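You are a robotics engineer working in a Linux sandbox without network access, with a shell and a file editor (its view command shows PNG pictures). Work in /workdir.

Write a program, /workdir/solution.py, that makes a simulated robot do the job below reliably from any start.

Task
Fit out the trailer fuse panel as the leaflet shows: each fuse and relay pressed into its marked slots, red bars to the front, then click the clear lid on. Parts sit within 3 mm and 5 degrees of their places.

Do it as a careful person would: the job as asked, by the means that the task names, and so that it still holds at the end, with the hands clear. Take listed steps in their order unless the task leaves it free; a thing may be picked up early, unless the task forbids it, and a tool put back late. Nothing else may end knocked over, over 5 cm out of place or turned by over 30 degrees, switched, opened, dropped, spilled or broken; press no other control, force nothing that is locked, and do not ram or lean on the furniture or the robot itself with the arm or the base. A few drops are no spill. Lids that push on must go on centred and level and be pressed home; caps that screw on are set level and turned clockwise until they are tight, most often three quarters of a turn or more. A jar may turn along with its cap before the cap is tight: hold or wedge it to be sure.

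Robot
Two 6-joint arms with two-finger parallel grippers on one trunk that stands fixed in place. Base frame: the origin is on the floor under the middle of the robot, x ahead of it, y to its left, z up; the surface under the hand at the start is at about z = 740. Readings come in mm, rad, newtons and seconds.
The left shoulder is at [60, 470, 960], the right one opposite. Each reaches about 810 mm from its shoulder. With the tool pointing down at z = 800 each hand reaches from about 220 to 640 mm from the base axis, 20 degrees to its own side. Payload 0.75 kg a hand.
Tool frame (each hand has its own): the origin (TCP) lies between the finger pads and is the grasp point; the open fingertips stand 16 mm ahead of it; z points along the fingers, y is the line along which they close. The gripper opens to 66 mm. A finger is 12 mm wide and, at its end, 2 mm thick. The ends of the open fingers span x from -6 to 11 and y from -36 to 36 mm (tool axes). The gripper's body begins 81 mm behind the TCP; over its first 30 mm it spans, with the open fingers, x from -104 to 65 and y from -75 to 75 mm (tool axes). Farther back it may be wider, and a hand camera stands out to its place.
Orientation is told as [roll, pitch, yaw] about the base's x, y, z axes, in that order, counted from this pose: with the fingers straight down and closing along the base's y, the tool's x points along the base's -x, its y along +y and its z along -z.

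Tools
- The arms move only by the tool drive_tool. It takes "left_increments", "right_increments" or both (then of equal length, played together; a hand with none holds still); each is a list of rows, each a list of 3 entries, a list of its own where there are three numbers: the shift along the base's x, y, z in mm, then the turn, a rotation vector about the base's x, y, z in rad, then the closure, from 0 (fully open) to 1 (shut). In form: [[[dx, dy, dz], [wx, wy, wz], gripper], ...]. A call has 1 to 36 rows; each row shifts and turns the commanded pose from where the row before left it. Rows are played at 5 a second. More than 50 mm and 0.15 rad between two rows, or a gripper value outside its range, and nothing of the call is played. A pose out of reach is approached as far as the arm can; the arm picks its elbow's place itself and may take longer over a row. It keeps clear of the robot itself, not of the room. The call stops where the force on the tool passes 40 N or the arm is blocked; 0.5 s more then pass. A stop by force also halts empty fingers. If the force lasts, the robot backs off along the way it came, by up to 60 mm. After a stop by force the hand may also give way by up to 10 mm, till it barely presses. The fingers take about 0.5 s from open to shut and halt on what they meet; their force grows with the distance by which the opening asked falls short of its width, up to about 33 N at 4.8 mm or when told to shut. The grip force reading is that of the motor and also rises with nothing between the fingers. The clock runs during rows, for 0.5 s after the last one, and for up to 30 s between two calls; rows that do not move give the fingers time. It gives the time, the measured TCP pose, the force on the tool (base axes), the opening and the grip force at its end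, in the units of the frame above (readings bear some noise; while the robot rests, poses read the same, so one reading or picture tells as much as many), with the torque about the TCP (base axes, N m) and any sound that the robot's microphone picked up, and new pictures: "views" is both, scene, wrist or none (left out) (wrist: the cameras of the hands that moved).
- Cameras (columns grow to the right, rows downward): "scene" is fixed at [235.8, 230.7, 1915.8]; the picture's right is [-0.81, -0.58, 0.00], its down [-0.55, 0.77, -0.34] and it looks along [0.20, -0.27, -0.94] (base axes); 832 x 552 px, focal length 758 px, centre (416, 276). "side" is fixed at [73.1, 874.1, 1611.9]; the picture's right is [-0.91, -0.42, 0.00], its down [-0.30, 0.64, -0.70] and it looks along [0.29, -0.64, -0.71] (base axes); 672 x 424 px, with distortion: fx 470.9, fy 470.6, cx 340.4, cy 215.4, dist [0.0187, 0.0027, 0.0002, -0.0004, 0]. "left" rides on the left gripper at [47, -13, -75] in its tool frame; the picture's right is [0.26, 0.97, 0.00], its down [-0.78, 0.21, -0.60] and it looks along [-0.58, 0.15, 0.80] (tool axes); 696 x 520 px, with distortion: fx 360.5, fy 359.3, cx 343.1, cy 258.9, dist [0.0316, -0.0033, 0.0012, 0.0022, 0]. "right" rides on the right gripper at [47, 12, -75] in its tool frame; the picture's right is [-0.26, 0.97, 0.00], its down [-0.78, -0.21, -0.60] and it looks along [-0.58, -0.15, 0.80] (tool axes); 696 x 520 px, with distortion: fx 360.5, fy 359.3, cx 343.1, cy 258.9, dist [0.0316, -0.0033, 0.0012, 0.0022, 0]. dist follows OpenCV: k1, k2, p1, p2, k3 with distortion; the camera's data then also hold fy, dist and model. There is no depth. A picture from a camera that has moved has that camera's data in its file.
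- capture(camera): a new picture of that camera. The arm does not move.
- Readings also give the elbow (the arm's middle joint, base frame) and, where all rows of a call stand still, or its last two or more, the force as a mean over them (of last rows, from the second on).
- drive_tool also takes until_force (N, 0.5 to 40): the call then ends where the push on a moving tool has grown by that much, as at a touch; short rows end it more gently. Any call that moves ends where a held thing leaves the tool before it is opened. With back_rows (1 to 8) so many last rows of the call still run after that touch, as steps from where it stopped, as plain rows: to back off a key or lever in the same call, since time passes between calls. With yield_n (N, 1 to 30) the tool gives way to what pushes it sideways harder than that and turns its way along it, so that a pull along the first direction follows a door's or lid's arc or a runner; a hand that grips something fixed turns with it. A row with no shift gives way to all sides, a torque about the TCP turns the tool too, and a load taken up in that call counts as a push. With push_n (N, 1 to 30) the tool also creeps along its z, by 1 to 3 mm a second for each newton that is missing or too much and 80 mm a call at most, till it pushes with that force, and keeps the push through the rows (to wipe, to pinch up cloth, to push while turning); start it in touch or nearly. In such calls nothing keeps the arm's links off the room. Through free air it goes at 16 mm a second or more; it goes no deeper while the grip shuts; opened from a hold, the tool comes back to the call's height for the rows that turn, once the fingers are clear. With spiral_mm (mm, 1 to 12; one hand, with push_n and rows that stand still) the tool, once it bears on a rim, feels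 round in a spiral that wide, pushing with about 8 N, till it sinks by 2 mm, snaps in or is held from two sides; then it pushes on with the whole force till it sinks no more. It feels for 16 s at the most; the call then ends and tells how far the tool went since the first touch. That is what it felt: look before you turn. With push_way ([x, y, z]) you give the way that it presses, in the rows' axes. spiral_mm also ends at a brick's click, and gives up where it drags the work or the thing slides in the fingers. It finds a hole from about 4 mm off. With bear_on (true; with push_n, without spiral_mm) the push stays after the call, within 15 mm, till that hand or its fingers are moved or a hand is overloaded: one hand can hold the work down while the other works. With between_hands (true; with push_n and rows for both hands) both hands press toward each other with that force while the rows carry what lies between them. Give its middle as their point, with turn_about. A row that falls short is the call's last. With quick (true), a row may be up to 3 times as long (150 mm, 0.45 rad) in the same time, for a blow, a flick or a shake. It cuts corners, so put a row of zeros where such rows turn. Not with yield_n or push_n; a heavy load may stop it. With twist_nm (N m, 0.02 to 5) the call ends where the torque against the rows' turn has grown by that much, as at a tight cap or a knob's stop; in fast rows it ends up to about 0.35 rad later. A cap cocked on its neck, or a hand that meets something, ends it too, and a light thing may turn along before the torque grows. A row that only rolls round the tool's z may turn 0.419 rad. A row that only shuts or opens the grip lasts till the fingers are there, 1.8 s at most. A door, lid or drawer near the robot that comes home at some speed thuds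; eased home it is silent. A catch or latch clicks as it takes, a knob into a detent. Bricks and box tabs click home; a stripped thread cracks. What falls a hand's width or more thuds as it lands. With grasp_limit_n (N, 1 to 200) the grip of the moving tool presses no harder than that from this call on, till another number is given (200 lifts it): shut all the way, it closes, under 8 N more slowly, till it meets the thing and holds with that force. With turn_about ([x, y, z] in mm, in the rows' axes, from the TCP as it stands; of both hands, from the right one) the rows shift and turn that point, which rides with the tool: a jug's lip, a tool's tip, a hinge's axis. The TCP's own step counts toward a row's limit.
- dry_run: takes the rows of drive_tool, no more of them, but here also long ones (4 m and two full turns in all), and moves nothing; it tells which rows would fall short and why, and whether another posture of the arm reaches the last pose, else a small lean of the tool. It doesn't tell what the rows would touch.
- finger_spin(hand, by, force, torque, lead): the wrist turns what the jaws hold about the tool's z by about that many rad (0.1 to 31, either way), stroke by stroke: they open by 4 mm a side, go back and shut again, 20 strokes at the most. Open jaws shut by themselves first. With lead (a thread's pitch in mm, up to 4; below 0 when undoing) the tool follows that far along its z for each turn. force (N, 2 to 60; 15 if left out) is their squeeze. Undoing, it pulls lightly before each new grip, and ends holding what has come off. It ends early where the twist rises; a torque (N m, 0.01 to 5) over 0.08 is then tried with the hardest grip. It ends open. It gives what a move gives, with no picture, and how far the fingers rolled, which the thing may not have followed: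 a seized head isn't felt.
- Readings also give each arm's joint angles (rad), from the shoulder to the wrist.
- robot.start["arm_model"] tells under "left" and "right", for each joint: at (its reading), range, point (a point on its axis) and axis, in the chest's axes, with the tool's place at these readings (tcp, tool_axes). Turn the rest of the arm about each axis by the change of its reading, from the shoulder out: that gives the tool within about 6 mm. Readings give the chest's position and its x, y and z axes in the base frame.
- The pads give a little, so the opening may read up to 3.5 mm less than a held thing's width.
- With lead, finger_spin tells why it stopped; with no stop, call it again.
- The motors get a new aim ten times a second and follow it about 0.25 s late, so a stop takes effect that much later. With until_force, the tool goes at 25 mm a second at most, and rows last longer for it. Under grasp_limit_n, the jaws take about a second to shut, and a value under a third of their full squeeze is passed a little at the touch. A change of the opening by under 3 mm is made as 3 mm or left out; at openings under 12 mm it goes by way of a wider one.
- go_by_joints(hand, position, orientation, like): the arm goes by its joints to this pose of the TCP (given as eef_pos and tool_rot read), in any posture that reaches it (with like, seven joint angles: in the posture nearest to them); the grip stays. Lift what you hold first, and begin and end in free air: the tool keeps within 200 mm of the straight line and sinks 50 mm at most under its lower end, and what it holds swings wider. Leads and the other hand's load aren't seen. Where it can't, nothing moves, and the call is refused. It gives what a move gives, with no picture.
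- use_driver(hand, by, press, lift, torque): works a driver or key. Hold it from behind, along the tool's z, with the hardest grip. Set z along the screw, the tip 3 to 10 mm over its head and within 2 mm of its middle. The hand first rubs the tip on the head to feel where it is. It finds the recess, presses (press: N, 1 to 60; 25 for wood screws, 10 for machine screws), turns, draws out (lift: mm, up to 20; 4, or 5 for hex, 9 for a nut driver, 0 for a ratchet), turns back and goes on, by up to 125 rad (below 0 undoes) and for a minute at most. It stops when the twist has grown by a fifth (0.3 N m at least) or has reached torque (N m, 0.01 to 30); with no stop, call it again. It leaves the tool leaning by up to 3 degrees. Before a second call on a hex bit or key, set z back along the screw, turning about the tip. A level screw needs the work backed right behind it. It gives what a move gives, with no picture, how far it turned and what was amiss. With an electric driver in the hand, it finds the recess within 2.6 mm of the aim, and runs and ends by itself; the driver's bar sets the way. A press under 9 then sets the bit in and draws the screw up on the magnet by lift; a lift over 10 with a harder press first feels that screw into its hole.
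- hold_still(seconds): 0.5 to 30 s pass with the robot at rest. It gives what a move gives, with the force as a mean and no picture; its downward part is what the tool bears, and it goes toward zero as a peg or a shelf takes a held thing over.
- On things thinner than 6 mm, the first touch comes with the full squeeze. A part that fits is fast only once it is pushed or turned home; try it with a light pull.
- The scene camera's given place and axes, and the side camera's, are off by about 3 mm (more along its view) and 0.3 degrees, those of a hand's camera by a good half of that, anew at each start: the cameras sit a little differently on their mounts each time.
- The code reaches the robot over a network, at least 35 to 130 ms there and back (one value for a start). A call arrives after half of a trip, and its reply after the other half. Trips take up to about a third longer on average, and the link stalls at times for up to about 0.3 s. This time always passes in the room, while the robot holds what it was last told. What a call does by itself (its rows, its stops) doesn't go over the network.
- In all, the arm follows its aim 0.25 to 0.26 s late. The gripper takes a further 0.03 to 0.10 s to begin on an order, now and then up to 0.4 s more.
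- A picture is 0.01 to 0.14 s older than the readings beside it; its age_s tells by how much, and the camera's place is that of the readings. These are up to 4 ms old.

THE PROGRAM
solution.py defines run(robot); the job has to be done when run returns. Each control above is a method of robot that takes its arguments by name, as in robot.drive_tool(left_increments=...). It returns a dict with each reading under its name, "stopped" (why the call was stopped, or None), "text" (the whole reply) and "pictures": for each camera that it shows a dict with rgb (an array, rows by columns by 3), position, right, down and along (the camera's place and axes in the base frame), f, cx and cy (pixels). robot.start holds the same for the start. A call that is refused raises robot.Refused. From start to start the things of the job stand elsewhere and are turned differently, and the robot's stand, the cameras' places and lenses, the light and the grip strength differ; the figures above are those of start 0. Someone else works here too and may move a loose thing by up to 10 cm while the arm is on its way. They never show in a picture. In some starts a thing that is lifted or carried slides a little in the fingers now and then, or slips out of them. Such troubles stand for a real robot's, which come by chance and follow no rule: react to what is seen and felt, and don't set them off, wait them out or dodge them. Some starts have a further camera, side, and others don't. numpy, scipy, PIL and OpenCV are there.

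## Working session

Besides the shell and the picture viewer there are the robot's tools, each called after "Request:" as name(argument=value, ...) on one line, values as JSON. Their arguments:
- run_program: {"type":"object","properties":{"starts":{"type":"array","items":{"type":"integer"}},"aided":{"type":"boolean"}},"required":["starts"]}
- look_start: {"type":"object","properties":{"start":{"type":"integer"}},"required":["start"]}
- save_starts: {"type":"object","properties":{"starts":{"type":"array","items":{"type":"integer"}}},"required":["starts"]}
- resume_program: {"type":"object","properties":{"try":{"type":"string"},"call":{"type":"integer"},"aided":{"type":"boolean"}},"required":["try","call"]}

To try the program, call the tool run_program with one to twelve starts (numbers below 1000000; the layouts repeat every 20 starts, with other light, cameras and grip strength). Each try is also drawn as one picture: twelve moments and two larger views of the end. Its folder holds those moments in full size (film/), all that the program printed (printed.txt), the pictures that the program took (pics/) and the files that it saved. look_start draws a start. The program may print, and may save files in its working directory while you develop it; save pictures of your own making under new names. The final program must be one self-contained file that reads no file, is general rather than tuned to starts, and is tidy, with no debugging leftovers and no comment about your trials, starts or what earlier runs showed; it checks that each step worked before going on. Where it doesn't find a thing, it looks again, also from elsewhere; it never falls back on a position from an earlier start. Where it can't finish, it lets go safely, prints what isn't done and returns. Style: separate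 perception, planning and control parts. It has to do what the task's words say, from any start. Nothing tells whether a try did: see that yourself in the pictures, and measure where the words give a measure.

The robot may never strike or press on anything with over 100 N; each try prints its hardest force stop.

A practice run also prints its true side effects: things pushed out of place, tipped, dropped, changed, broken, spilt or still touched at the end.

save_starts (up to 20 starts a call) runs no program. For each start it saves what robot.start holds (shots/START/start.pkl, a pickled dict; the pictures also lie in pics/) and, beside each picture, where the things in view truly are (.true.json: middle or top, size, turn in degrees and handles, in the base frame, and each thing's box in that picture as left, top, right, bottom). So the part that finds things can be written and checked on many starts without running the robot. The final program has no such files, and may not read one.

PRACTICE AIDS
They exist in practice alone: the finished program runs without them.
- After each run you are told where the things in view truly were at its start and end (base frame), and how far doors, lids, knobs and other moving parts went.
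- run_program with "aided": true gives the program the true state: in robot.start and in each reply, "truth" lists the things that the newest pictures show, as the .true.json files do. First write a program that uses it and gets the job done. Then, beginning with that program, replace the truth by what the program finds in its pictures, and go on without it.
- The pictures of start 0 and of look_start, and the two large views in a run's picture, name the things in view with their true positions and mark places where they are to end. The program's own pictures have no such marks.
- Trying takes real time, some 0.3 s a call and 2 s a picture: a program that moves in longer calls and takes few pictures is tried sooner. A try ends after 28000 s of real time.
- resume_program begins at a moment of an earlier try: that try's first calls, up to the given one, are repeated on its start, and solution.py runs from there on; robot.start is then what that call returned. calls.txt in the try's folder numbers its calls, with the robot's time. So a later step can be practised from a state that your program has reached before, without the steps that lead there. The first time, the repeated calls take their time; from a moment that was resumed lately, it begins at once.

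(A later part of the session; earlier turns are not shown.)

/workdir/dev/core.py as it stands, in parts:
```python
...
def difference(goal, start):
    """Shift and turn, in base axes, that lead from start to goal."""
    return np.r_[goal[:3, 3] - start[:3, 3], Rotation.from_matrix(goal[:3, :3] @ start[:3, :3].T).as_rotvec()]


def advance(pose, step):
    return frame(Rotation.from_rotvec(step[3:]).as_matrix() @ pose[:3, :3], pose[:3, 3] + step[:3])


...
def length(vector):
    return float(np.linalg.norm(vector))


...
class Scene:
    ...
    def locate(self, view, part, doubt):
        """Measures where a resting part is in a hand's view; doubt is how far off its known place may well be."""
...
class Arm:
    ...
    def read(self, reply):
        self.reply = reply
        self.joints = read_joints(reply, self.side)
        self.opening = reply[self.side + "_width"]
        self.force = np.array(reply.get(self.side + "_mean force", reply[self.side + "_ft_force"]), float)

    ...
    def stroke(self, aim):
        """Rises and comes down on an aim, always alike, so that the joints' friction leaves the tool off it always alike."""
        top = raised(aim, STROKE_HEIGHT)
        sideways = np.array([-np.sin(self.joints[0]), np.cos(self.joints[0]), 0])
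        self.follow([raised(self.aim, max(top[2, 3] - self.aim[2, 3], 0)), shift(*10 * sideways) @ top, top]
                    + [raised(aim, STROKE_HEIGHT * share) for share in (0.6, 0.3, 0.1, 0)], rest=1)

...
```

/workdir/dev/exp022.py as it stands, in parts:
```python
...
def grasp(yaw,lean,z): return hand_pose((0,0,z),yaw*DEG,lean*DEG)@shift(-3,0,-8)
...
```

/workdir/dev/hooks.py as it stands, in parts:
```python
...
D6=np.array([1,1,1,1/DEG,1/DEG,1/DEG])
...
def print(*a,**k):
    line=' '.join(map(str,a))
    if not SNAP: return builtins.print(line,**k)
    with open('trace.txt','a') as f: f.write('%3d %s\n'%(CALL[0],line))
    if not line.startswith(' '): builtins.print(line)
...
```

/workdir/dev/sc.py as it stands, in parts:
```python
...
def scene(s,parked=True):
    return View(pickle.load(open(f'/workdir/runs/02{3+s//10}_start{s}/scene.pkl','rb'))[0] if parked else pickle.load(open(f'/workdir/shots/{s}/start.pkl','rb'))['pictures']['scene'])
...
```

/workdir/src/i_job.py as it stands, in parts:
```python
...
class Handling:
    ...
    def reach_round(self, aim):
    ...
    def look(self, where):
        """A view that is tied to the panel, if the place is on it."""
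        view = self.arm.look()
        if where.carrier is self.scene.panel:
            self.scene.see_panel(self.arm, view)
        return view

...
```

```bash
cd /workdir; cat src/g_planning.py src/h_arm.py
```

```text
# ======================================================================================================================
# Planning
# ======================================================================================================================
JOINT_RANGE = np.array([[-2.9, -1.7, 0.5, -2.8, 0.25, -2.88], [2.9, 1.15, 2.95, 2.8, 2.1, 2.88]])
JOINT_COMFORT = np.array([0.3, 0.16, 0.3, 1.9, 0.55, 0.3])  # margins within which a posture counts as strained
LEANS = (-40, -30, -20, -10, 0, 10, 20, 30, 35, 40, 45, 50, 55, 60)
WRIST_REACH, STROKE_HEIGHT = 595.0, 40.0
TRAVEL_LEVEL, LOW_LEVEL = 900.0, 858.0  # small parts are carried low, as they would bounce far
REST_POSES = {"left": hand_pose((250, 520, 1010), 0), "right": hand_pose((250, -520, 1010), 0)}


def strain(side, pose):
    """How near the joints are to their limits; infinite for a pose that the arm can't work in."""
    joints = inverse(SHOULDERS[side], pose)
    margins = np.minimum(joints - JOINT_RANGE[0], JOINT_RANGE[1] - joints)
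    return np.inf if margins.min() < 0 else float(np.sum(np.maximum(1 - margins / JOINT_COMFORT, 0) ** 2))


def within_reach(side, pose):
    wrist = pose[:3, 3] - HAND_LENGTH * pose[:3, 2] - SHOULDERS[side]
    return shift(*wrist * min(WRIST_REACH / length(wrist) - 1, 0)) @ pose


class Obstacles:
    """The table, the robot's stand and the hulls of things, for telling how far a hand keeps from them."""

    def __init__(self, scene, without=None, seated=()):
        poses = {thing: scene.panel.pose @ thing.seat if thing in seated else thing.pose for thing in scene.things(without)}
        bodies = [(STAND, np.eye(4))] + [(solid, pose) for thing, pose in poses.items() for solid in thing.hull]
        self.points = np.vstack([place(pose, solid.outline) for solid, pose in bodies])
        self.planes = np.array([solid.planes @ invert(pose) for solid, pose in bodies])

    def distance(self, points):
        return (self.planes[..., :3] @ points.T + self.planes[..., 3:]).max(axis=1).min()

    def gap(self, bodies):
        """The least distance from (solid, pose) pairs."""
        corners = np.vstack([place(pose, solid.corners) for solid, pose in bodies])
        near = self.points[((self.points > corners.min(axis=0) - 60) & (self.points < corners.max(axis=0) + 60)).all(axis=1)]
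        return min(corners[:, 2].min() - TABLE_HEIGHT, self.distance(corners),
                   *(solid.distance(place(invert(pose), near)).min(initial=60) for solid, pose in bodies))

    def body_gap(self, side, tool):
        return self.gap([(solid, tool) for solid in HAND_BODIES[side]])

    def finger_gap(self, tool, opening):
        return self.gap([(FINGER, tool @ finger) for finger in finger_poses(opening)])

    def opening(self, tool, width):
        """How far to open round something so as to keep as clear of it as of its neighbours."""
        def room(play):
            return min(play, self.finger_gap(tool, width + 2 * play) + 1.5)

        return width + 2 * max((2.5, 4, 6, 9), key=lambda play: room(play) + 0.01 * play)


def route(side, start, goal, obstacles, lowest):
    """Poses that lead up, across and down to a goal, clear of the obstacles. The wrist's joints turn evenly."""
    shoulder = SHOULDERS[side]
    for level in max(lowest, min(start[2, 3], goal[2, 3])) + np.arange(0, 201, 50):
        ends = [within_reach(side, raised(pose, max(level - pose[2, 3], 0))) for pose in (start, goal)]
        postures = np.linspace(*(inverse(shoulder, pose) for pose in ends), 9)
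        across = [within_reach(side, frame(forward(shoulder, joints)[0][:3, :3], position))
                  for joints, position in zip(postures, np.linspace(*(pose[:3, 3] for pose in ends), 9))]
        if min(obstacles.body_gap(side, pose) for pose in across) > 20:
            break
    return across + [goal]


def viewpoints(side, target, obstacles, count, nearest, random):
    """Poses from which a hand's camera sees a point, in postures as unlike one another as can be."""
    poses = []
    for yaw, lean in itertools.product(np.arange(-130, 111, 20) + random.uniform(0, 20), (5, 20, 35, 50)):
        for distance in range(nearest, nearest + 161, 40):
            pose = hand_pose(target, yaw * DEG, lean * DEG) @ shift(0.2 * distance, 0, -distance)
            if strain(side, pose) < 0.8 and obstacles.body_gap(side, pose) > 40 and obstacles.finger_gap(pose, 66) > 50:
                poses.append((distance, pose))
                break
    if len(poses) < count:
        return []
    wrists = np.array([inverse(SHOULDERS[side], pose)[3:] * (1.5, 1.5, 1) for _, pose in poses])
    remoteness = np.array([distance / 120 for distance, _ in poses])
    chosen = [int(np.argmin(remoteness + np.linalg.norm(wrists - wrists.mean(axis=0), axis=1)))]
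    while len(chosen) < count:
        novelty = np.linalg.norm(wrists[:, None] - wrists[chosen], axis=2).min(axis=1)
        chosen.append(int(np.argmax(np.minimum(novelty, 1.3) / remoteness)))
    return [poses[index][1] for index in sorted(chosen, key=lambda index: wrists[index, 2])]


@dataclass(eq=False)
class Grasp:
    side: str
    tool: np.ndarray  # in the part's frame
    width: float
    cost: float = 0.0
    slack: float = 0.0  # how far the gaps round the hand may fall short


@dataclass(eq=False)
class Place:
    """Where a part can be put: its seat, or a stopover at which to take hold of it anew."""
    carrier: Thing
    offset: np.ndarray
    slotted: bool = False
    final: bool = False
    onward: float = np.inf  # cost of the rest of the way to the seat

    pose = Thing.pose


class Planner:
    """Finds the cheapest way to bring one part to its seat. The parts in seated are taken to be in theirs by then."""

    STOPOVER_COST = 3.0

    def __init__(self, scene, part, seated=()):
        self.scene, self.part, self.seated = scene, part, seated
        self.obstacles = Obstacles(scene, part, seated)
        self.fallen = part.kind is not LID and tilt_of(part.pose) > 20 * DEG
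        self.grasps = list(self.all_grasps())
        self.seats = [Place(scene.panel, part.seat @ turn(Z, yaw * DEG), True, True, yaw / 120) for yaw in part.kind.ways_round]
        self.here = Place(part.carrier, part.offset)
        self.costs = {}

    def all_grasps(self):
        """Each has a cost for leaning, for taking little of the part, and for being like one that has failed."""
        kind = self.part.kind
        leans = sorted({*range(-165, 181, 15), *LEANS}) if self.fallen else LEANS
        reaches = ((0, 8), (0, 4), (0, 1), (0, -1)) if self.fallen else ((0, 8),) if kind is LID else ((0, 8), (4, 8))
        ways = yawed(np.eye(4), kind.ways_round)
        for side, (yaw, width), lean, (higher, depth) in itertools.product(SIDES, kind.widths.items(), leans, reaches):
            tool = hand_pose((0, 0, kind.hold + higher), yaw * DEG, lean * DEG) @ shift(-3, 0, depth - 16)
            failures = sum(max(np.exp(-(length(difference(failed.tool, way @ tool)[3:]) / 0.25) ** 2) for way in ways)
                           for failed in self.part.failed_grasps if failed.side == side)
            yield Grasp(side, tool, width, min(((lean - 20) / 35) ** 2, 4) + 0.15 * higher + 0.2 * (8 - depth) + 0.7 * failures)

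    def cost(self, grasp, where):
        """Of holding the part at a place."""
        if (grasp, where) not in self.costs:
            tool = where.pose @ grasp.tool
            cost = strain(grasp.side, tool)
            if cost < np.inf:
                cost = max(cost, strain(grasp.side, raised(tool, 55)))
                margins = np.array([self.obstacles.body_gap(grasp.side, tool) - 7, self.obstacles.finger_gap(tool, grasp.width + 5)])
                cost += np.inf if margins.min() < -grasp.slack else 2 * np.sum(np.maximum(1 - margins / (20, 4), 0) ** 2)
            if cost < np.inf and where.carrier is None and self.part.kind is not LID:
                cost += self.risk(grasp, tool)
            self.costs[grasp, where] = cost
        return self.costs[grasp, where]

    def risk(self, grasp, tool):
        """The cost of bringing the hand low over spots at which something unknown may stand."""
        spots = self.doubtful_spots[np.linalg.norm(self.doubtful_spots - tool[:3, 3], axis=1) < 250]
        bodies = [(solid, tool) for solid in HAND_BODIES[grasp.side]] + [(FINGER, tool @ pose) for pose in finger_poses(grasp.width + 12)]
        return 0.6 * sum(np.sum(solid.distance(place(invert(pose), spots)) < 5) for solid, pose in bodies)

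    @cached_property
    def doubtful_spots(self):
        spots = self.scene.doubtful_spots()
        return np.vstack([spots + height * Z for height in (15, 40, 75)])

    def best_place(self, grasp, places):
        choices = [(self.cost(grasp, where) + where.onward, where) for where in places if where.onward < np.inf]
        return min(choices, key=lambda choice: choice[0], default=(np.inf, None))

    def best_grasp(self, start, places):
        best = (np.inf, None)
        for grasp in self.grasps:
            cost = grasp.cost + self.cost(grasp, start)
            if cost < best[0]:
                best = min(best, (cost + self.best_place(grasp, places)[0], grasp), key=lambda choice: choice[0])
        return best

    @cached_property
    def stopovers(self):
        """A fuse stands loosely in another's slots, a relay on its blades, the lid on the table; a fallen part may lie."""
        scene, part = self.scene, self.part
        if part.kind is FUSE:
            spare = [other for other in scene.parts
                     if other.kind is FUSE and not (other is part or other.carrier is scene.panel or other in self.seated)]
            places = [Place(scene.panel, pose, True) for other in spare for pose in yawed(other.seat, FUSE.ways_round)]
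        else:
            places = self.flat_places(None, self.free_spots, [np.eye(4)])
        if part.kind is RELAY:
            places += self.flat_places(scene.panel, [shift(*spot) for spot in BARE_PANEL_SPOTS], [np.eye(4)])
        if self.fallen:
            places += self.flat_places(None, self.free_spots[:3], part.kind.lying)
        for goals in (self.seats, self.seats + places):
            for where in places:
                where.onward = self.STOPOVER_COST + self.best_grasp(where, goals)[0]
        return places

    def flat_places(self, carrier, spots, attitudes):
        corners = np.vstack([solid.corners for solid in self.part.hull])
        return [Place(carrier, pose @ raised(attitude, -place(attitude, corners)[:, 2].min()))
                for spot in spots for pose in yawed(spot, range(0, 360, 30)) for attitude in attitudes]

    @cached_property
    def free_spots(self):
        """Spots of bare table with room for the part, as near as can be to both shoulders."""
        room = length(self.part.hull[0].corners[0, :2]) + 20
        spots = [spot for spot in self.scene.bare_spots(room) if self.obstacles.distance(spot[None] + Z) > room]
        chosen = []
        for spot in sorted(spots, key=lambda spot: max(length(spot - shoulder) for shoulder in SHOULDERS.values())):
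            if len(chosen) < 5 and all(length(spot - other) > 70 for other in chosen):
                chosen.append(spot)
        return [shift(*spot) for spot in chosen]

    def choose_grasp(self):
        """The grasp to begin with, or None if there is no way."""
        cost, grasp = self.best_grasp(self.here, self.seats)
        if cost > self.STOPOVER_COST + 1:
            cost, grasp = self.best_grasp(self.here, self.seats + self.stopovers)
        return grasp

    def choose_place(self, grasp):
        """Where to put the part that is held so, or None if nowhere will do."""
        cost, where = self.best_place(grasp, self.seats)
        if cost > self.STOPOVER_COST + 1:
            cost, where = self.best_place(grasp, self.seats + self.stopovers)
        return where if cost < np.inf else None

    def any_place(self, grasp):
        """A place on the table at which to be rid of the part that is held so, or None."""
        places = self.flat_places(None, self.free_spots, [np.eye(4), *self.part.kind.lying])
        return min((where for where in places if self.cost(grasp, where) < np.inf), key=lambda where: self.cost(grasp, where), default=None)


def next_part(scene, parts):
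    """Which of the parts of one step to fit next: the first of the first order that leaves a way for each of them."""
    @cache
    def has_way(part, seated):
        return Planner(scene, part, seated).choose_grasp() is not None

    for order in itertools.permutations(parts):
        if all(has_way(part, frozenset(order[:index])) for index, part in enumerate(order)):
            return order[0]
    return next((part for part in parts if has_way(part, frozenset())), parts[0])


# ======================================================================================================================
# Control: one arm
# ======================================================================================================================
class Arm:
    """Keeps track of the commanded pose (the aim), which the soft joints follow only roughly."""

    STIFFNESS = np.array([250, 258, 250, 80, 83, 30]) * 1000.0  # of the joints, in N mm per rad
    STOPS = np.array([[-3.04, -1.8, 0.3, -3.04, 0.05, -3.04], [3.04, 1.217, 3.09, 3.04, 2.19, 3.04]])

    def __init__(self, robot, side, calibration):
        self.robot, self.side, self.calibration = robot, side, calibration
        self.shoulder = SHOULDERS[side]
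        self.read(robot.start)
        self.aim = read_pose(robot.start, side)
        self.closure = 0.0
        self.clicked = False

    def read(self, reply):
        self.reply = reply
        self.joints = read_joints(reply, self.side)
        self.opening = reply[self.side + "_width"]
        self.force = np.array(reply.get(self.side + "_mean force", reply[self.side + "_ft_force"]), float)

    @property
    def pose(self):
        return self.calibration.tool(self.side, self.joints)

    @property
    def camera(self):
        return self.pose @ self.calibration.mount(self.side)

    def play(self, aims, views="none"):
        """Drives through aims, one a row."""
        for first in range(0, len(aims), 36):
            rows = []
            for aim in aims[first:first + 36]:
                aim = forward(self.shoulder, np.clip(inverse(self.shoulder, aim), *self.STOPS))[0]
                step = difference(aim, self.aim)
                rows.append([step[:3].tolist(), step[3:].tolist(), self.closure])
                self.aim = aim
            try:
                self.read(self.robot.drive_tool(**{self.side + "_increments": rows}, views=views))
            except self.robot.Refused as refusal:
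                self.aim = read_pose(self.reply, self.side)
                raise Trouble(f"a move of the {self.side} arm was refused: {refusal}") from None
            heard = " ".join(line for line in self.reply["text"].splitlines() if line.startswith("heard"))
            self.clicked |= "snap" in heard or "click" in heard
            if self.reply["stopped"] or "out of reach" in self.reply["text"]:
                self.aim = read_pose(self.reply, self.side)
                raise Trouble(f"the {self.side} arm was stopped: {self.reply['stopped'] or 'out of reach'}")

    def follow(self, aims, pace=25.0, rest=0):
        """Goes straight from aim to aim, at pace mm a row at most."""
        rows = [self.aim]
        for aim in aims:
            start, step = rows[-1], difference(aim, rows[-1])
            count = int(max(length(step[:3]) / pace, length(step[3:]) / 0.12)) + 1
            rows += [advance(start, step * k / count) for k in range(1, count + 1)]
        self.play(rows[1:] + rows[-1:] * rest)

    def aim_for(self, pose):
        return forward(self.shoulder, self.calibration.joints_for(self.side, pose))[0]

    def travel(self, pose, obstacles, level=TRAVEL_LEVEL):
        self.follow(route(self.side, self.aim, self.aim_for(pose), obstacles, level), 35)

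    def rise(self, height):
        self.follow([raised(self.aim, height)], 10)

    def stroke(self, aim):
        """Rises and comes down on an aim, always alike, so that the joints' friction leaves the tool off it always alike."""
        top = raised(aim, STROKE_HEIGHT)
        sideways = np.array([-np.sin(self.joints[0]), np.cos(self.joints[0]), 0])
        self.follow([raised(self.aim, max(top[2, 3] - self.aim[2, 3], 0)), shift(*10 * sideways) @ top, top]
                    + [raised(aim, STROKE_HEIGHT * share) for share in (0.6, 0.3, 0.1, 0)], rest=1)

    def pressing(self, aim, force, point):
        """The aim at which a tool that bears on something at a point pushes straight down harder by force."""
        wrench = -force * np.r_[Z, np.cross(point - self.pose[:3, 3], Z)]
        yielding = wrench @ forward(self.shoulder, self.joints)[1] / self.STIFFNESS
        return forward(self.shoulder, inverse(self.shoulder, aim) + yielding)[0]

    def grip(self, opening):
        self.closure = float(np.clip(1 - opening / 66, 0, 1))
        self.play([self.aim] * 4)

    def holds(self, width):
        return self.closure == 1 and -3.5 < self.opening - width < 1.5

    def look(self):
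        self.play([self.aim], views="wrist")
        view = View(self.reply["pictures"][self.side], self.camera)
        for finger in finger_poses(self.opening + (3.6 if self.closure == 1 else 1)):
            view.cover(FINGER, self.pose @ finger)
        return view
```

```bash
cd /workdir; cat src/i_job.py
```

```text
# ======================================================================================================================
# Control: the job
# ======================================================================================================================
class Handling:
    """Takes one part with one hand and puts it in one place."""

    # Force in N, and degrees by which the part is rocked under it.
    FIRM_PUSHES = ((1, 0), (3, 0), (6, 0), (10, 0), (14, 0), (18, 0), (21, 0), (24, 0), (18, 3), (18, -3), (27, 0), (21, 5), (21, -5))
    LIGHT_PUSHES = tuple((force, 0) for force in range(1, 7))
    TRIES_WITH_ONE_GRASP = 4

    def __init__(self, scene, arm, planner, grasp):
        self.scene, self.arm, self.planner, self.grasp = scene, arm, planner, grasp
        self.part, self.obstacles = planner.part, planner.obstacles
        self.as_taken = None  # the part's pose in the camera's frame
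        self.farther = 0.0  # how much farther from the camera the held part is felt to be than it looks
        self.tries = 0

    @property
    def holding(self):
        return self.part.carrier is self.arm

    def carry_out(self):
        """Brings the part to its seat, or to a stopover on the way there."""
        self.tries += 1
        if not self.holding:
            self.pick()
        where = self.stuck_in()
        if where is None:
            self.arm.rise(45)
            where = self.choose_place()
            if where.slotted:
                self.enter(where, self.take_aim(where, [self.part.kind.travel + height for height in self.part.kind.hovers]))
            else:
                self.set_down(where, self.take_aim(where, (20, 12)))
        if where.slotted:
            self.push_home(where)
        self.let_go(where.carrier, where.pose if where.slotted else self.part.pose)
        self.check_place(where)

    def pick(self):
        arm, part, tool = self.arm, self.part, self.grasp.tool
        self.reach_round(self.hover())
        arm.grip(0)
        print('   shut', arm.opening, arm.force)  # dbg
        if not arm.holds(self.grasp.width):
            raise Trouble(f"the fingers missed {part.name}")
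        in_plane = difference(invert(arm.pose) @ part.pose, invert(tool)) * (1, 0, 1, 0, 1, 0)
        part.carrier, part.offset = arm, advance(invert(tool), in_plane)
        self.as_taken = invert(arm.calibration.mount(arm.side)) @ part.offset

    def hover(self):
        """Looks at the part from close above it. Gives the aim that would bring the fingers round it."""
        arm, part, tool = self.arm, self.part, self.grasp.tool
        goal = part.pose @ tool
        arm.grip(self.obstacles.opening(goal, self.grasp.width))
        hover = shift(*-22 * goal[:2, 2], 36) @ goal
        arm.travel(raised(hover, STROKE_HEIGHT), self.obstacles)
        aim = arm.aim_for(hover)
        for gain in (1, 0.6):
            arm.stroke(aim)
            aim = advance(aim, gain * difference(hover, arm.pose))
        self.scene.identify(arm.look(), part)
        return advance(aim, difference(part.pose @ tool, hover))

    def reach_round(self, aim):
        arm, part, tool = self.arm, self.part, self.grasp.tool
        held_up = False
        for _ in range(6):
            arm.stroke(aim)
            if length((part.pose @ tool - arm.pose)[:3, 3]) < 2:
                self.scene.locate(arm.look(), part, 0.8)
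            error = difference(part.pose @ tool, arm.pose)
            print('   reach', error * D6, arm.force)  # dbg
            if length(error[:3]) < 2:
                return
            if error[2] < (-2.5 if held_up else -9):
                break
            aim, held_up = advance(aim, 0.7 * error), error[2] < -2.5
        part.failed_grasps += [self.grasp] * 2
        raise Trouble(f"the fingers don't get round {part.name}")

    def stuck_in(self):
        """The seat in which the held part sticks, or None if it is free."""
        for seat in self.planner.seats:
            miss = self.miss(seat, 0)
            if length(miss[:2]) < 4 and miss[2] > -6 and length(miss[3:]) < 0.2 and not self.comes_out():
                return seat
        return None

    def comes_out(self):
        """Pulls lightly at the held part."""
        arm = self.arm
        aim, start = arm.aim, arm.pose
        for force in (0, 4, 8, 12):
            arm.follow([arm.pressing(raised(aim, 8), -force, start[:3, 3])], 4, rest=2)
            print('   pull', force, arm.pose[2, 3] - start[2, 3], arm.force)  # dbg
            if arm.pose[2, 3] - start[2, 3] > 3:
                return True
        arm.follow([aim], 6, rest=2)
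        return False

    def choose_place(self):
        """A lid that has sunk in the fingers goes back to the table, to be taken anew."""
        part, planner = self.part, self.planner
        sunk = self.measure_hold(self.arm.look())
        if sunk > 8 and part.kind is LID and planner.here.pose[2, 3] < TABLE_HEIGHT + 3:
            return planner.here
        where = planner.choose_place(self.as_held())
        if where is None:
            self.tries = self.TRIES_WITH_ONE_GRASP
            raise Trouble(f"{part.name} can't be put anywhere as it is held")
        print('   place', where.final, to_vector(where.offset) * D6)  # dbg
        return where

    def as_held(self):
        return Grasp(self.arm.side, invert(self.part.offset), self.grasp.width, slack=3.0)

    def sight_line(self):
        return unit((self.part.pose - self.arm.camera)[:3, 3])

    def measure_hold(self, view):
        sunk = self.scene.measure_hold(view, self.part, self.as_taken)
        self.part.rest_on(self.arm, shift(*self.farther * self.sight_line()) @ self.part.pose)
        return sunk

    def miss(self, where, height):
        """Shift and turn that would bring the part's blades to a height above their place."""
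        tip = shift(z=-self.part.kind.blades)
        return difference(raised(where.pose @ tip, height), self.part.pose @ tip)

    def corrected(self, aim, miss):
        tip = self.part.offset @ shift(z=-self.part.kind.blades)
        return advance(aim @ tip, miss) @ invert(tip)

    def look(self, where):
        """A view that is tied to the panel, if the place is on it."""
        view = self.arm.look()
        if where.carrier is self.scene.panel:
            self.scene.see_panel(self.arm, view)
        return view

    def approach(self, where, height):
        """Travels to above a place. Gives a first aim for it."""
        goal = where.pose @ invert(self.part.offset)
        self.arm.travel(raised(goal, height + STROKE_HEIGHT), self.obstacles, TRAVEL_LEVEL if self.part.kind is LID else LOW_LEVEL)
        return self.arm.aim_for(goal)

    def take_aim(self, where, heights):
        """Hovers over a place at falling heights. Gives the aim that would put the part there."""
        aim, gain = self.approach(where, heights[0]), 1.0
        for height in heights:
            self.arm.stroke(raised(aim, height))
            self.measure_hold(self.look(where))
            print('   hover', self.miss(where, height) * D6)  # dbg
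            aim, gain = self.corrected(aim, gain * self.miss(where, height)), 0.7
        return aim

    def enter(self, where, aim):
        """Comes down lightly again and again, each time aiming better, until the part has gone in a little way."""
        arm, travel = self.arm, self.part.kind.travel
        aim = raised(aim, travel - 3.5)
        near_misses, lowest = 0, aim[2, 3] - 10
        for attempt in range(16):
            arm.stroke(aim)
            print('   peck', self.miss(where, travel) * D6, arm.force)  # dbg
            if 0.7 < self.miss(where, travel)[2] < 2:
                arm.follow([raised(arm.aim, -4)], 2, rest=1)
                print('   sink', self.miss(where, travel) * D6, arm.force)  # dbg
            if self.miss(where, travel)[2] >= 2:
                self.measure_hold(self.look(where))
                if self.miss(where, travel)[2] > 1.5:
                    return
            elif attempt % 2 == 0:
                self.measure_hold(self.look(where))
            miss = self.miss(where, travel)
            near_misses += length(miss[:2]) < 0.7
            spiral = 0.5 * np.sqrt(max(near_misses - 2, 0)) * np.array([np.cos(2.4 * near_misses), np.sin(2.4 * near_misses)])
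            lower = max(miss[2] - 2, lowest - aim[2, 3]) if miss[2] < -0.6 else 0
            aim = self.corrected(aim, np.r_[0.5 * (miss[:2] + spiral), lower, 0.3 * miss[3:]])
        self.stands_on_rim(where)

    def stands_on_rim(self, where):
        """Ends a try. The height at which the part stands tells how far from the camera it is."""
        self.farther += np.clip(self.miss(where, self.part.kind.travel)[2] / min(self.sight_line()[2], -0.4), -4, 4)
        raise Trouble(f"{self.part.name} doesn't go in")

    def push_home(self, where):
        """Pushes harder step by step until the part clicks; at a stopover, lightly until it stands."""
        arm, start = self.arm, self.arm.pose
        aim, arm.clicked = arm.aim, False
        for force, rock in self.FIRM_PUSHES if where.final else self.LIGHT_PUSHES:
            unloaded = raised(aim, arm.pose[2, 3] - start[2, 3])
            rocked = self.corrected(raised(unloaded, -3), np.r_[0, 0, 0, rock * DEG * arm.pose[:3, 1]])
            arm.follow([arm.pressing(rocked, force, self.part.pose[:3, 3])], 3, rest=2)
            print('   push', force, rock, self.miss(where, 0) * D6, arm.force)  # dbg
            to_go = -self.miss(where, 0)[2]
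            if arm.clicked or (to_go > 6 and force > 10) or (to_go < 1 and not where.final):
                break
        arm.follow([raised(aim, arm.pose[2, 3] - start[2, 3])], 6, rest=2)
        print('   eased', self.miss(where, 0) * D6, arm.force)  # dbg
        if to_go > 6 and not arm.clicked:
            self.stands_on_rim(where)
        if where.final and not arm.clicked and self.comes_out():
            raise Trouble(f"{self.part.name} doesn't click home")

    def set_down(self, where, aim, height=3):
        """Creeps down from a height until the part stands."""
        self.arm.stroke(raised(aim, height))
        stalls = 0
        for _ in range(8 + height // 2):
            level = self.part.pose[2, 3]
            self.arm.follow([raised(self.arm.aim, -2.5)], 2, rest=1)
            print('   lower', self.miss(where, 0) * D6, self.arm.force)  # dbg
            stalls = stalls + 1 if level - self.part.pose[2, 3] < 0.5 else 0
            if stalls >= (1 if self.miss(where, 0)[2] > -1.5 else 4):
                break

    def let_go(self, carrier, pose):
        self.part.rest_on(carrier, pose)
        self.arm.grip(self.obstacles.opening(self.arm.pose, self.grasp.width))
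        self.arm.rise(35)

    def check_place(self, where):
        """Checks that the part has stayed where it was put."""
        part = self.part
        self.scene.locate(self.look(where), part, 1.3)
        error = difference(part.pose, where.pose)
        print('   left at', error * D6)  # dbg
        if where.final:
            if length(error[:3]) > 2.8 or length(error[3:]) > 4.5 * DEG:
                raise Trouble(f"{part.name} doesn't sit in its place")
            part.offset, part.fast = where.offset, True

    def recover(self, for_good=False):
        """After a failed try: keeps the part in the hand if that is worth another one, and else frees the hand."""
        arm, part = self.arm, self.part
        if self.holding and arm.holds(self.grasp.width):
            if self.tries < self.TRIES_WITH_ONE_GRASP and not for_good:
                return
            self.put_aside()
        else:
            part.lost = self.holding or len(part.failed_grasps) > 0
            if arm.closure == 1:
                self.let_go(None if self.holding else part.carrier, part.pose)
            arm.rise(30)
        part.failed_grasps.append(self.grasp)

    def put_aside(self):
        """Sets the held part down on the table, by feel; one that sticks in its seat is left there."""
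        part = self.part
        if self.stuck_in():
            return self.let_go(self.scene.panel, part.pose)
        self.arm.rise(45)
        where = self.planner.any_place(self.as_held()) or self.planner.here
        self.set_down(where, self.approach(where, 12), 12)
        self.let_go(None, part.pose)
        part.lost = True


class Job:
    TRIES, MOVES_PER_PART = 12, 6
    TABLE_MIDDLE = np.array([400, 0, TABLE_HEIGHT])

    def __init__(self, robot):
        self.robot = robot
        self.scene = Scene(Calibration(robot.start))
        self.arms = {side: Arm(robot, side, self.scene.calibration) for side in SIDES}
        self.handling = None

    def work(self):
        self.persist(self.get_bearings)
        for kind in (RELAY, FUSE, LID):
            while parts := [part for part in self.scene.parts if part.kind is kind and not part.fast]:
                self.persist(self.fit_one, parts)

    def persist(self, step, *arguments):
        for _ in range(self.TRIES - 1):
            try:
                return step(*arguments)
            except Trouble as trouble:
                print(f"Trying again, since {trouble}.")
        return step(*arguments)

    def wind_up(self):
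        """Frees the hands and draws them back."""
        with suppress(Trouble):
            if self.handling:
                self.handling.recover(for_good=True)
        for arm in self.arms.values():
            with suppress(Trouble):
                self.rest(arm)

    def rest(self, arm):
        if length((arm.aim - REST_POSES[arm.side])[:3, 3]) > 40:
            arm.travel(REST_POSES[arm.side], Obstacles(self.scene))

    def views_of(self, arm, target, count, nearest):
        """A hand's views of a point from several sides."""
        obstacles = Obstacles(self.scene)
        for pose in viewpoints(arm.side, target, obstacles, count, nearest, self.scene.random):
            arm.travel(pose, obstacles)
            yield arm.look()
        self.rest(arm)

    def survey(self):
        for arm in self.arms.values():
            self.rest(arm)
        self.scene.survey(self.robot.capture(camera="scene")["pictures"]["scene"])

    def get_bearings(self):
        """Finds all things, with the hands' cameras if need be, and learns how each hand's readings err."""
        scene = self.scene
        self.survey()
        for arm in self.arms.values():
            if scene.panel in scene.missing():
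                self.look_out(arm)
        if scene.panel in scene.missing():
            raise Trouble("the panel is not in view")
        for arm in self.arms.values():
            near_end = place(scene.panel.pose, (-40 if arm.side == "left" else 40, 0, 0))
            if sum(scene.see_panel(arm, view) for view in self.views_of(arm, near_end, 4, 90)) < 2:
                raise Trouble(f"the {arm.side} hand's camera doesn't make out the panel")
        for arm in self.arms.values():
            if scene.missing():
                self.look_out(arm)
        if scene.missing():
            raise Trouble(f"{scene.missing()[0].name} is not in view")

    def look_out(self, arm):
        own_side = self.TABLE_MIDDLE + 0.2 * arm.shoulder[1] * Y
        for view in self.views_of(arm, own_side, 3, 280):
            self.scene.find_missing(view)

    def seek(self, part):
        """Looks from close by at each place where a lost part may be."""
        for poses in self.scene.hiding_places(part):
            target = raised(poses, 60 if part.kind is LID else 0)[:, :3, 3].mean(axis=0)
            for arm in sorted(self.arms.values(), key=lambda arm: length(arm.shoulder - target)):
                if views := list(self.views_of(arm, target, 3, 90)):
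                    self.scene.recognise(views, part, poses)
                    break
            if not part.lost:
                return
        raise Trouble(f"{part.name} is not to be seen")

    def prepare(self, parts):
        """Chooses which part to take next, and how."""
        self.survey()
        for part in parts:
            if part.lost:
                self.seek(part)
        part = next_part(self.scene, sorted(parts, key=lambda part: part.carrier in self.scene.blocks.values()))
        planner = Planner(self.scene, part)
        grasp = planner.choose_grasp()
        if grasp is None:
            part.lost = part.carrier is None
            raise Trouble(f"no hand can bring {part.name} to its place")
        print('  ==', part.name, grasp.side, to_vector(grasp.tool @ POINTING_DOWN) * D6)  # dbg
        return Handling(self.scene, self.arms[grasp.side], planner, grasp)

    def fit_one(self, parts):
        """Moves parts until one more of them is fast. A handling that is left over has had a failed try."""
        if self.handling:
            self.handling.recover()
        for _ in range(self.MOVES_PER_PART):
            if not (self.handling and self.handling.holding):
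                self.handling = None
                self.handling = self.prepare(parts)
            self.handling.carry_out()
            self.handling = None
            if any(part.fast for part in parts):
                return
        raise Trouble("the stopovers lead nowhere")


def run(robot):
    job = Job(robot)
    try:
        job.work()
    except Trouble as trouble:
        print(f"Stopped, since {trouble}.")
    job.wind_up()
    undone = [part.name for part in job.scene.parts if not part.fast]
    print("Not fitted: " + ", ".join(undone) + "." if undone else "All relays, fuses and the lid are fitted.")
```

```bash
cd /workdir; cp -r src dev/src_035; python3 - <<'E'
import re
p='src/i_job.py'; s=open(p).read()
old=s[s.index("    def reach_round(self, aim):"):s.index("        part.failed_grasps += [self.grasp] * 2")]
new='''    def reach_round(self, aim):
        arm, part, tool = self.arm, self.part, self.grasp.tool
        lowest = aim[2, 3] - 10
        for tolerance in np.linspace(2, 3.5, 6):
            arm.stroke(aim)
            if length((part.pose @ tool - arm.pose)[:3, 3]) < tolerance:
                self.scene.locate(arm.look(), part, 2.5 if self.planner.fallen else 0.8)
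            error = difference(part.pose @ tool, arm.pose)
            print('   reach', error * D6, arm.force)  # dbg
            if length(error[:3]) < tolerance:
                return
            if aim[2, 3] + error[2] < lowest:
                break
            aim = advance(aim, 0.7 * error)
'''
s=s.replace(old,new)
s=s.replace("    TRIES_WITH_ONE_GRASP = 4\n","")
s=s.replace("        self.tries = 0\n","        self.tries_left = 2 if planner.fallen else 4  # a fallen relay may not have shown its bar\n")
s=s.replace("        self.tries += 1\n","        self.tries_left -= 1\n")
s=s.replace("            self.tries = self.TRIES_WITH_ONE_GRASP\n","            self.tries_left = 0\n")
s=s.replace("if self.tries < self.TRIES_WITH_ONE_GRASP and not for_good:","if self.tries_left > 0 and not for_good:")
open(p,'w').write(s)
E
grep -n "tries" src/*.py; cat dev/hooks.py; cat dev/judge.py; cat dev/build.py; grep -h "reach" runs/033_*/trace.txt | head -20
```

```text
src/i_job.py:16:        self.tries_left = 2 if planner.fallen else 4  # a fallen relay may not have shown its bar
src/i_job.py:24:        self.tries_left -= 1
src/i_job.py:110:            self.tries_left = 0
src/i_job.py:238:            if self.tries_left > 0 and not for_good:

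import pickle, builtins, time, traceback
np.set_printoptions(suppress=True,linewidth=200,precision=1)
D6=np.array([1,1,1,1/DEG,1/DEG,1/DEG])
SNAP=False; LOG=[]; OUT=[]; CALL=[0]
def print(*a,**k):
    line=' '.join(map(str,a))
    if not SNAP: return builtins.print(line,**k)
    with open('trace.txt','a') as f: f.write('%3d %s\n'%(CALL[0],line))
    if not line.startswith(' '): builtins.print(line)
def draw(v,items,s=2.,crop=None,gam=.7,text='',pad=25):
    im=((v.rgb[:,:,::-1]/255.)**gam*255); im[v.free==0]*=np.array([1,.8,.8]); im=im.astype(np.uint8); pts=[]
    for shape,pose in items:
        e=edge_evidence(v,shape,pose,2,())
        if e is None: continue
        _,pos,w,px=e; good=((np.abs(pos)<.9)&(w>.12)).any(1); pts.append((px,good))
    if crop=='auto' and pts:
        P=np.vstack([p for p,_ in pts]); c=(P.min(0)+P.max(0))/2; r=max(np.ptp(P,axis=0))/2+pad; o=c-r; s=s/(2*r); size=(int(round(2*r*s)),)*2
    else:
        if crop=='auto': s=s/im.shape[1]
        o=np.zeros(2); size=(int(im.shape[1]*s),int(im.shape[0]*s))
    im=cv2.warpAffine(im,np.array([[s,0,-o[0]*s],[0,s,-o[1]*s]]),size,flags=cv2.INTER_CUBIC)
    for px,good in pts:
        for p,g in zip(px,good): cv2.circle(im,tuple(np.round((p-o)*s*16).astype(int).tolist()),int(16*max(.7,min(1.6,s*.5))),(0,255,0) if g else (255,0,255),-1,cv2.LINE_AA,4)
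    cv2.putText(im,text,(4,16),0,.55,(0,0,0),3); cv2.putText(im,text,(4,16),0,.55,(0,255,255),1)
    return im
def snap(v,items,name,guess=None):
    if not SNAP: return
    cv2.imwrite('v%03d_%s.jpg'%(CALL[0],name),draw(v,items,480,'auto',pad=50),[cv2.IMWRITE_JPEG_QUALITY,92])
    LOG.append(('view',CALL[0],name,v.pose.copy(),[o for _,o in v.riders],[p.copy() for _,p in items],guess))
class Rec:
    def __init__(s,robot): s.r=robot; s.start=robot.start; s.Refused=robot.Refused
    def __getattr__(s,name):
        def call(**kw):
            r=getattr(s.r,name)(**kw); CALL[0]+=1; LOG.append((name,CALL[0],kw,{k:v for k,v in r.items() if k!='pictures'}))
            extra=[l[:150] for l in r['text'].split('\n') if any(w in l.lower() for w in ('sound','click','thud','heard','slip','short','stopp'))]
            if r.get('stopped') or extra: print('   !!',name,r.get('stopped'),extra)
            return r
        return call
if 'run' in globals():
    _run=run
    def run(robot):
        t0=time.process_time()
        try: _run(Rec(robot))
        finally:
            pickle.dump(LOG,open('log.pkl','wb')); print('   cpu %.0f s'%(time.process_time()-t0))
DEBUG=False

class _P(pickle.Pickler):
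    def persistent_id(s,o):
        if isinstance(o,Rec): return 'robot'
        if isinstance(o,type) and globals().get(o.__name__) is o: return o.__name__
        for n in ('RELAY','FUSE','LID','BLOCK','PANEL'):
            if o is globals()[n]: return n
    def reducer_override(s,o):
        if isinstance(o,View):
            return View,(dict(rgb=o.rgb.astype(np.uint8),f=o.focal[0],fy=o.focal[1],cx=o.centre[0],cy=o.centre[1],dist=o.lens),o.pose),dict(free=o.free,riders=o.riders)
        return NotImplemented
def dump(obj,name):
    import gzip
    try:
        for a in getattr(obj,'arms',{}).values(): a.reply={k:v for k,v in a.reply.items() if k!='pictures'}
        with gzip.open(name,'wb',1) as f: _P(f).dump(obj)
    except Exception as e: print('   dump failed',repr(e))
def restore(path,robot=None):
    import gzip
    class U(pickle.Unpickler):
        def persistent_load(s,n): return robot if n=='robot' else globals()[n]
    return U(gzip.open(path)).load()
def yaw_of(pose): return np.arctan2(pose[1,0],pose[0,0])
if 'Job' in globals():
    _persist=Job.persist
    def _pers(s,step,*a):
        def wrapped(*a):
            try: return step(*a)
            except Trouble:
                if SNAP: dump(s,'state%03d.pkl'%CALL[0])
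                raise
        return _persist(s,wrapped,*a)
    Job.persist=_pers
"""judge.py RUN: one line a start, from the last truth of an aided run's log"""
import sys,glob,pickle,re,numpy as np
for d in sorted(glob.glob('/workdir/runs/%s_*'%sys.argv[1]),key=lambda d:int(d.split('start')[-1])):
    L=open(d+'/trace.txt').read().split('\n')
    print(d.split('/')[-1],[l[:90] for l in L if 'Trying' in l or 'Stopped' in l or 'Not fitted' in l], 'moves',sum('==' in l for l in L),'pecks',sum('peck' in l for l in L),
      'min hold %.2f'%min([float(l.split()[2]) for l in L if ' hold ' in l] or [0]),'min locate %.2f'%min([float(l.split()[2]) for l in L if ' locate ' in l] or [0]),
      'scores',[round(float(l.split()[-1]),2) for l in L if 'score' in l or 'merit' in l],'no panel',sum('panel None' in l for l in L))
"""build.py -> dev/core.py ; build.py dev -> also solution.py with hooks ; build.py final -> tidy solution.py"""
import glob,sys
src=''.join(open(f).read() for f in sorted(glob.glob('/workdir/src/*.py'))).rstrip()+'\n'
hooks=open('/workdir/dev/hooks.py').read()
open('/workdir/dev/core.py','w').write(src+hooks)
if 'dev' in sys.argv: open('/workdir/solution.py','w').write(src+hooks+'\nSNAP=True\n'+''.join(open(f).read() for f in sys.argv[2:]))
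if 'final' in sys.argv: open('/workdir/solution.py','w').write(''.join(l for l in src.splitlines(True) if not l.rstrip().endswith('# dbg')))
 29    reach [ 0.6  0.2  1.   0.1 -0.6  0.6] [-0.9 -0.9  1.2]
 58    reach [ 2.5  4.   4.   0.5 -0.6  0.3] [-3.1 -2.9  2.9]
 60    reach [ 0.7  0.1  1.7  0.3 -0.3  0. ] [-3.4 -2.1  2.2]
 90    reach [ 0.8 -0.9  1.  -0.  -0.1 -0. ] [-0.5  0.   1.4]
113    reach [ 3.4 -2.3  7.  -0.6 -0.6  0.2] [-4.4  3.6  2.1]
114    reach [-1.6  0.7 -2.3  0.3  0.3 -0.2] [-0.9  1.   2.1]
115    reach [-0.5  0.4 -2.5  0.2  0.2 -0. ] [0.9 0.  1.5]
117    reach [ 0.3 -0.3  2.1  0.1 -0.3  0.9] [-1.   0.9  1.6]
118    reach [-1.   0.1 -2.   0.2  0.1  0.2] [ 0.1 -0.2  0.9]
120    reach [ 0.  -0.2 -0.1  0.1  0.1  0.4] [ 0.6 -0.1  1.9]
148    reach [ 4.  -0.8  2.1  0.  -0.3  0.4] [-5.   1.6  2.4]
149    reach [ 1.4 -0.9  2.2 -0.2 -0.2  0.1] [-6.4  2.   2.2]
150    reach [-1.1 -0.3 -2.   0.   0.1 -0.2] [-2.   1.6  2.3]
151    reach [ 1.  -0.1  2.2  0.  -0.2  0.1] [-6.   2.3  2.3]
153    reach [-0.5  0.3  1.1 -0.3 -0.2 -0.6] [-6.3  2.3  2. ]
178    reach [ 2.   0.4  2.6  0.2 -0.   0.2] [-0.8 -1.3  1.7]
180    reach [-0.2  0.   0.1  0.4 -0.8 -1.3] [-1.2 -0.6  1.3]
207    reach [ 3.4 -1.9  5.6 -0.9 -0.5  0.2] [-5.1  2.8  2.3]
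209    reach [ 0.6 -0.6  1.5 -0.2 -0.2 -0.4] [-4.3  3.7  1.8]
233    reach [ 2.2  0.9  4.1  0.4 -0.4  0.2] [-2.2 -1.6  2.5]
```

```bash
cd /workdir; python3 dev/build.py dev; python3 -c "import ast;ast.parse(open('solution.py').read())"; tail -3 solution.py; cat dev/t77.out
```

```text
    Job.persist=_pers

SNAP=True
```

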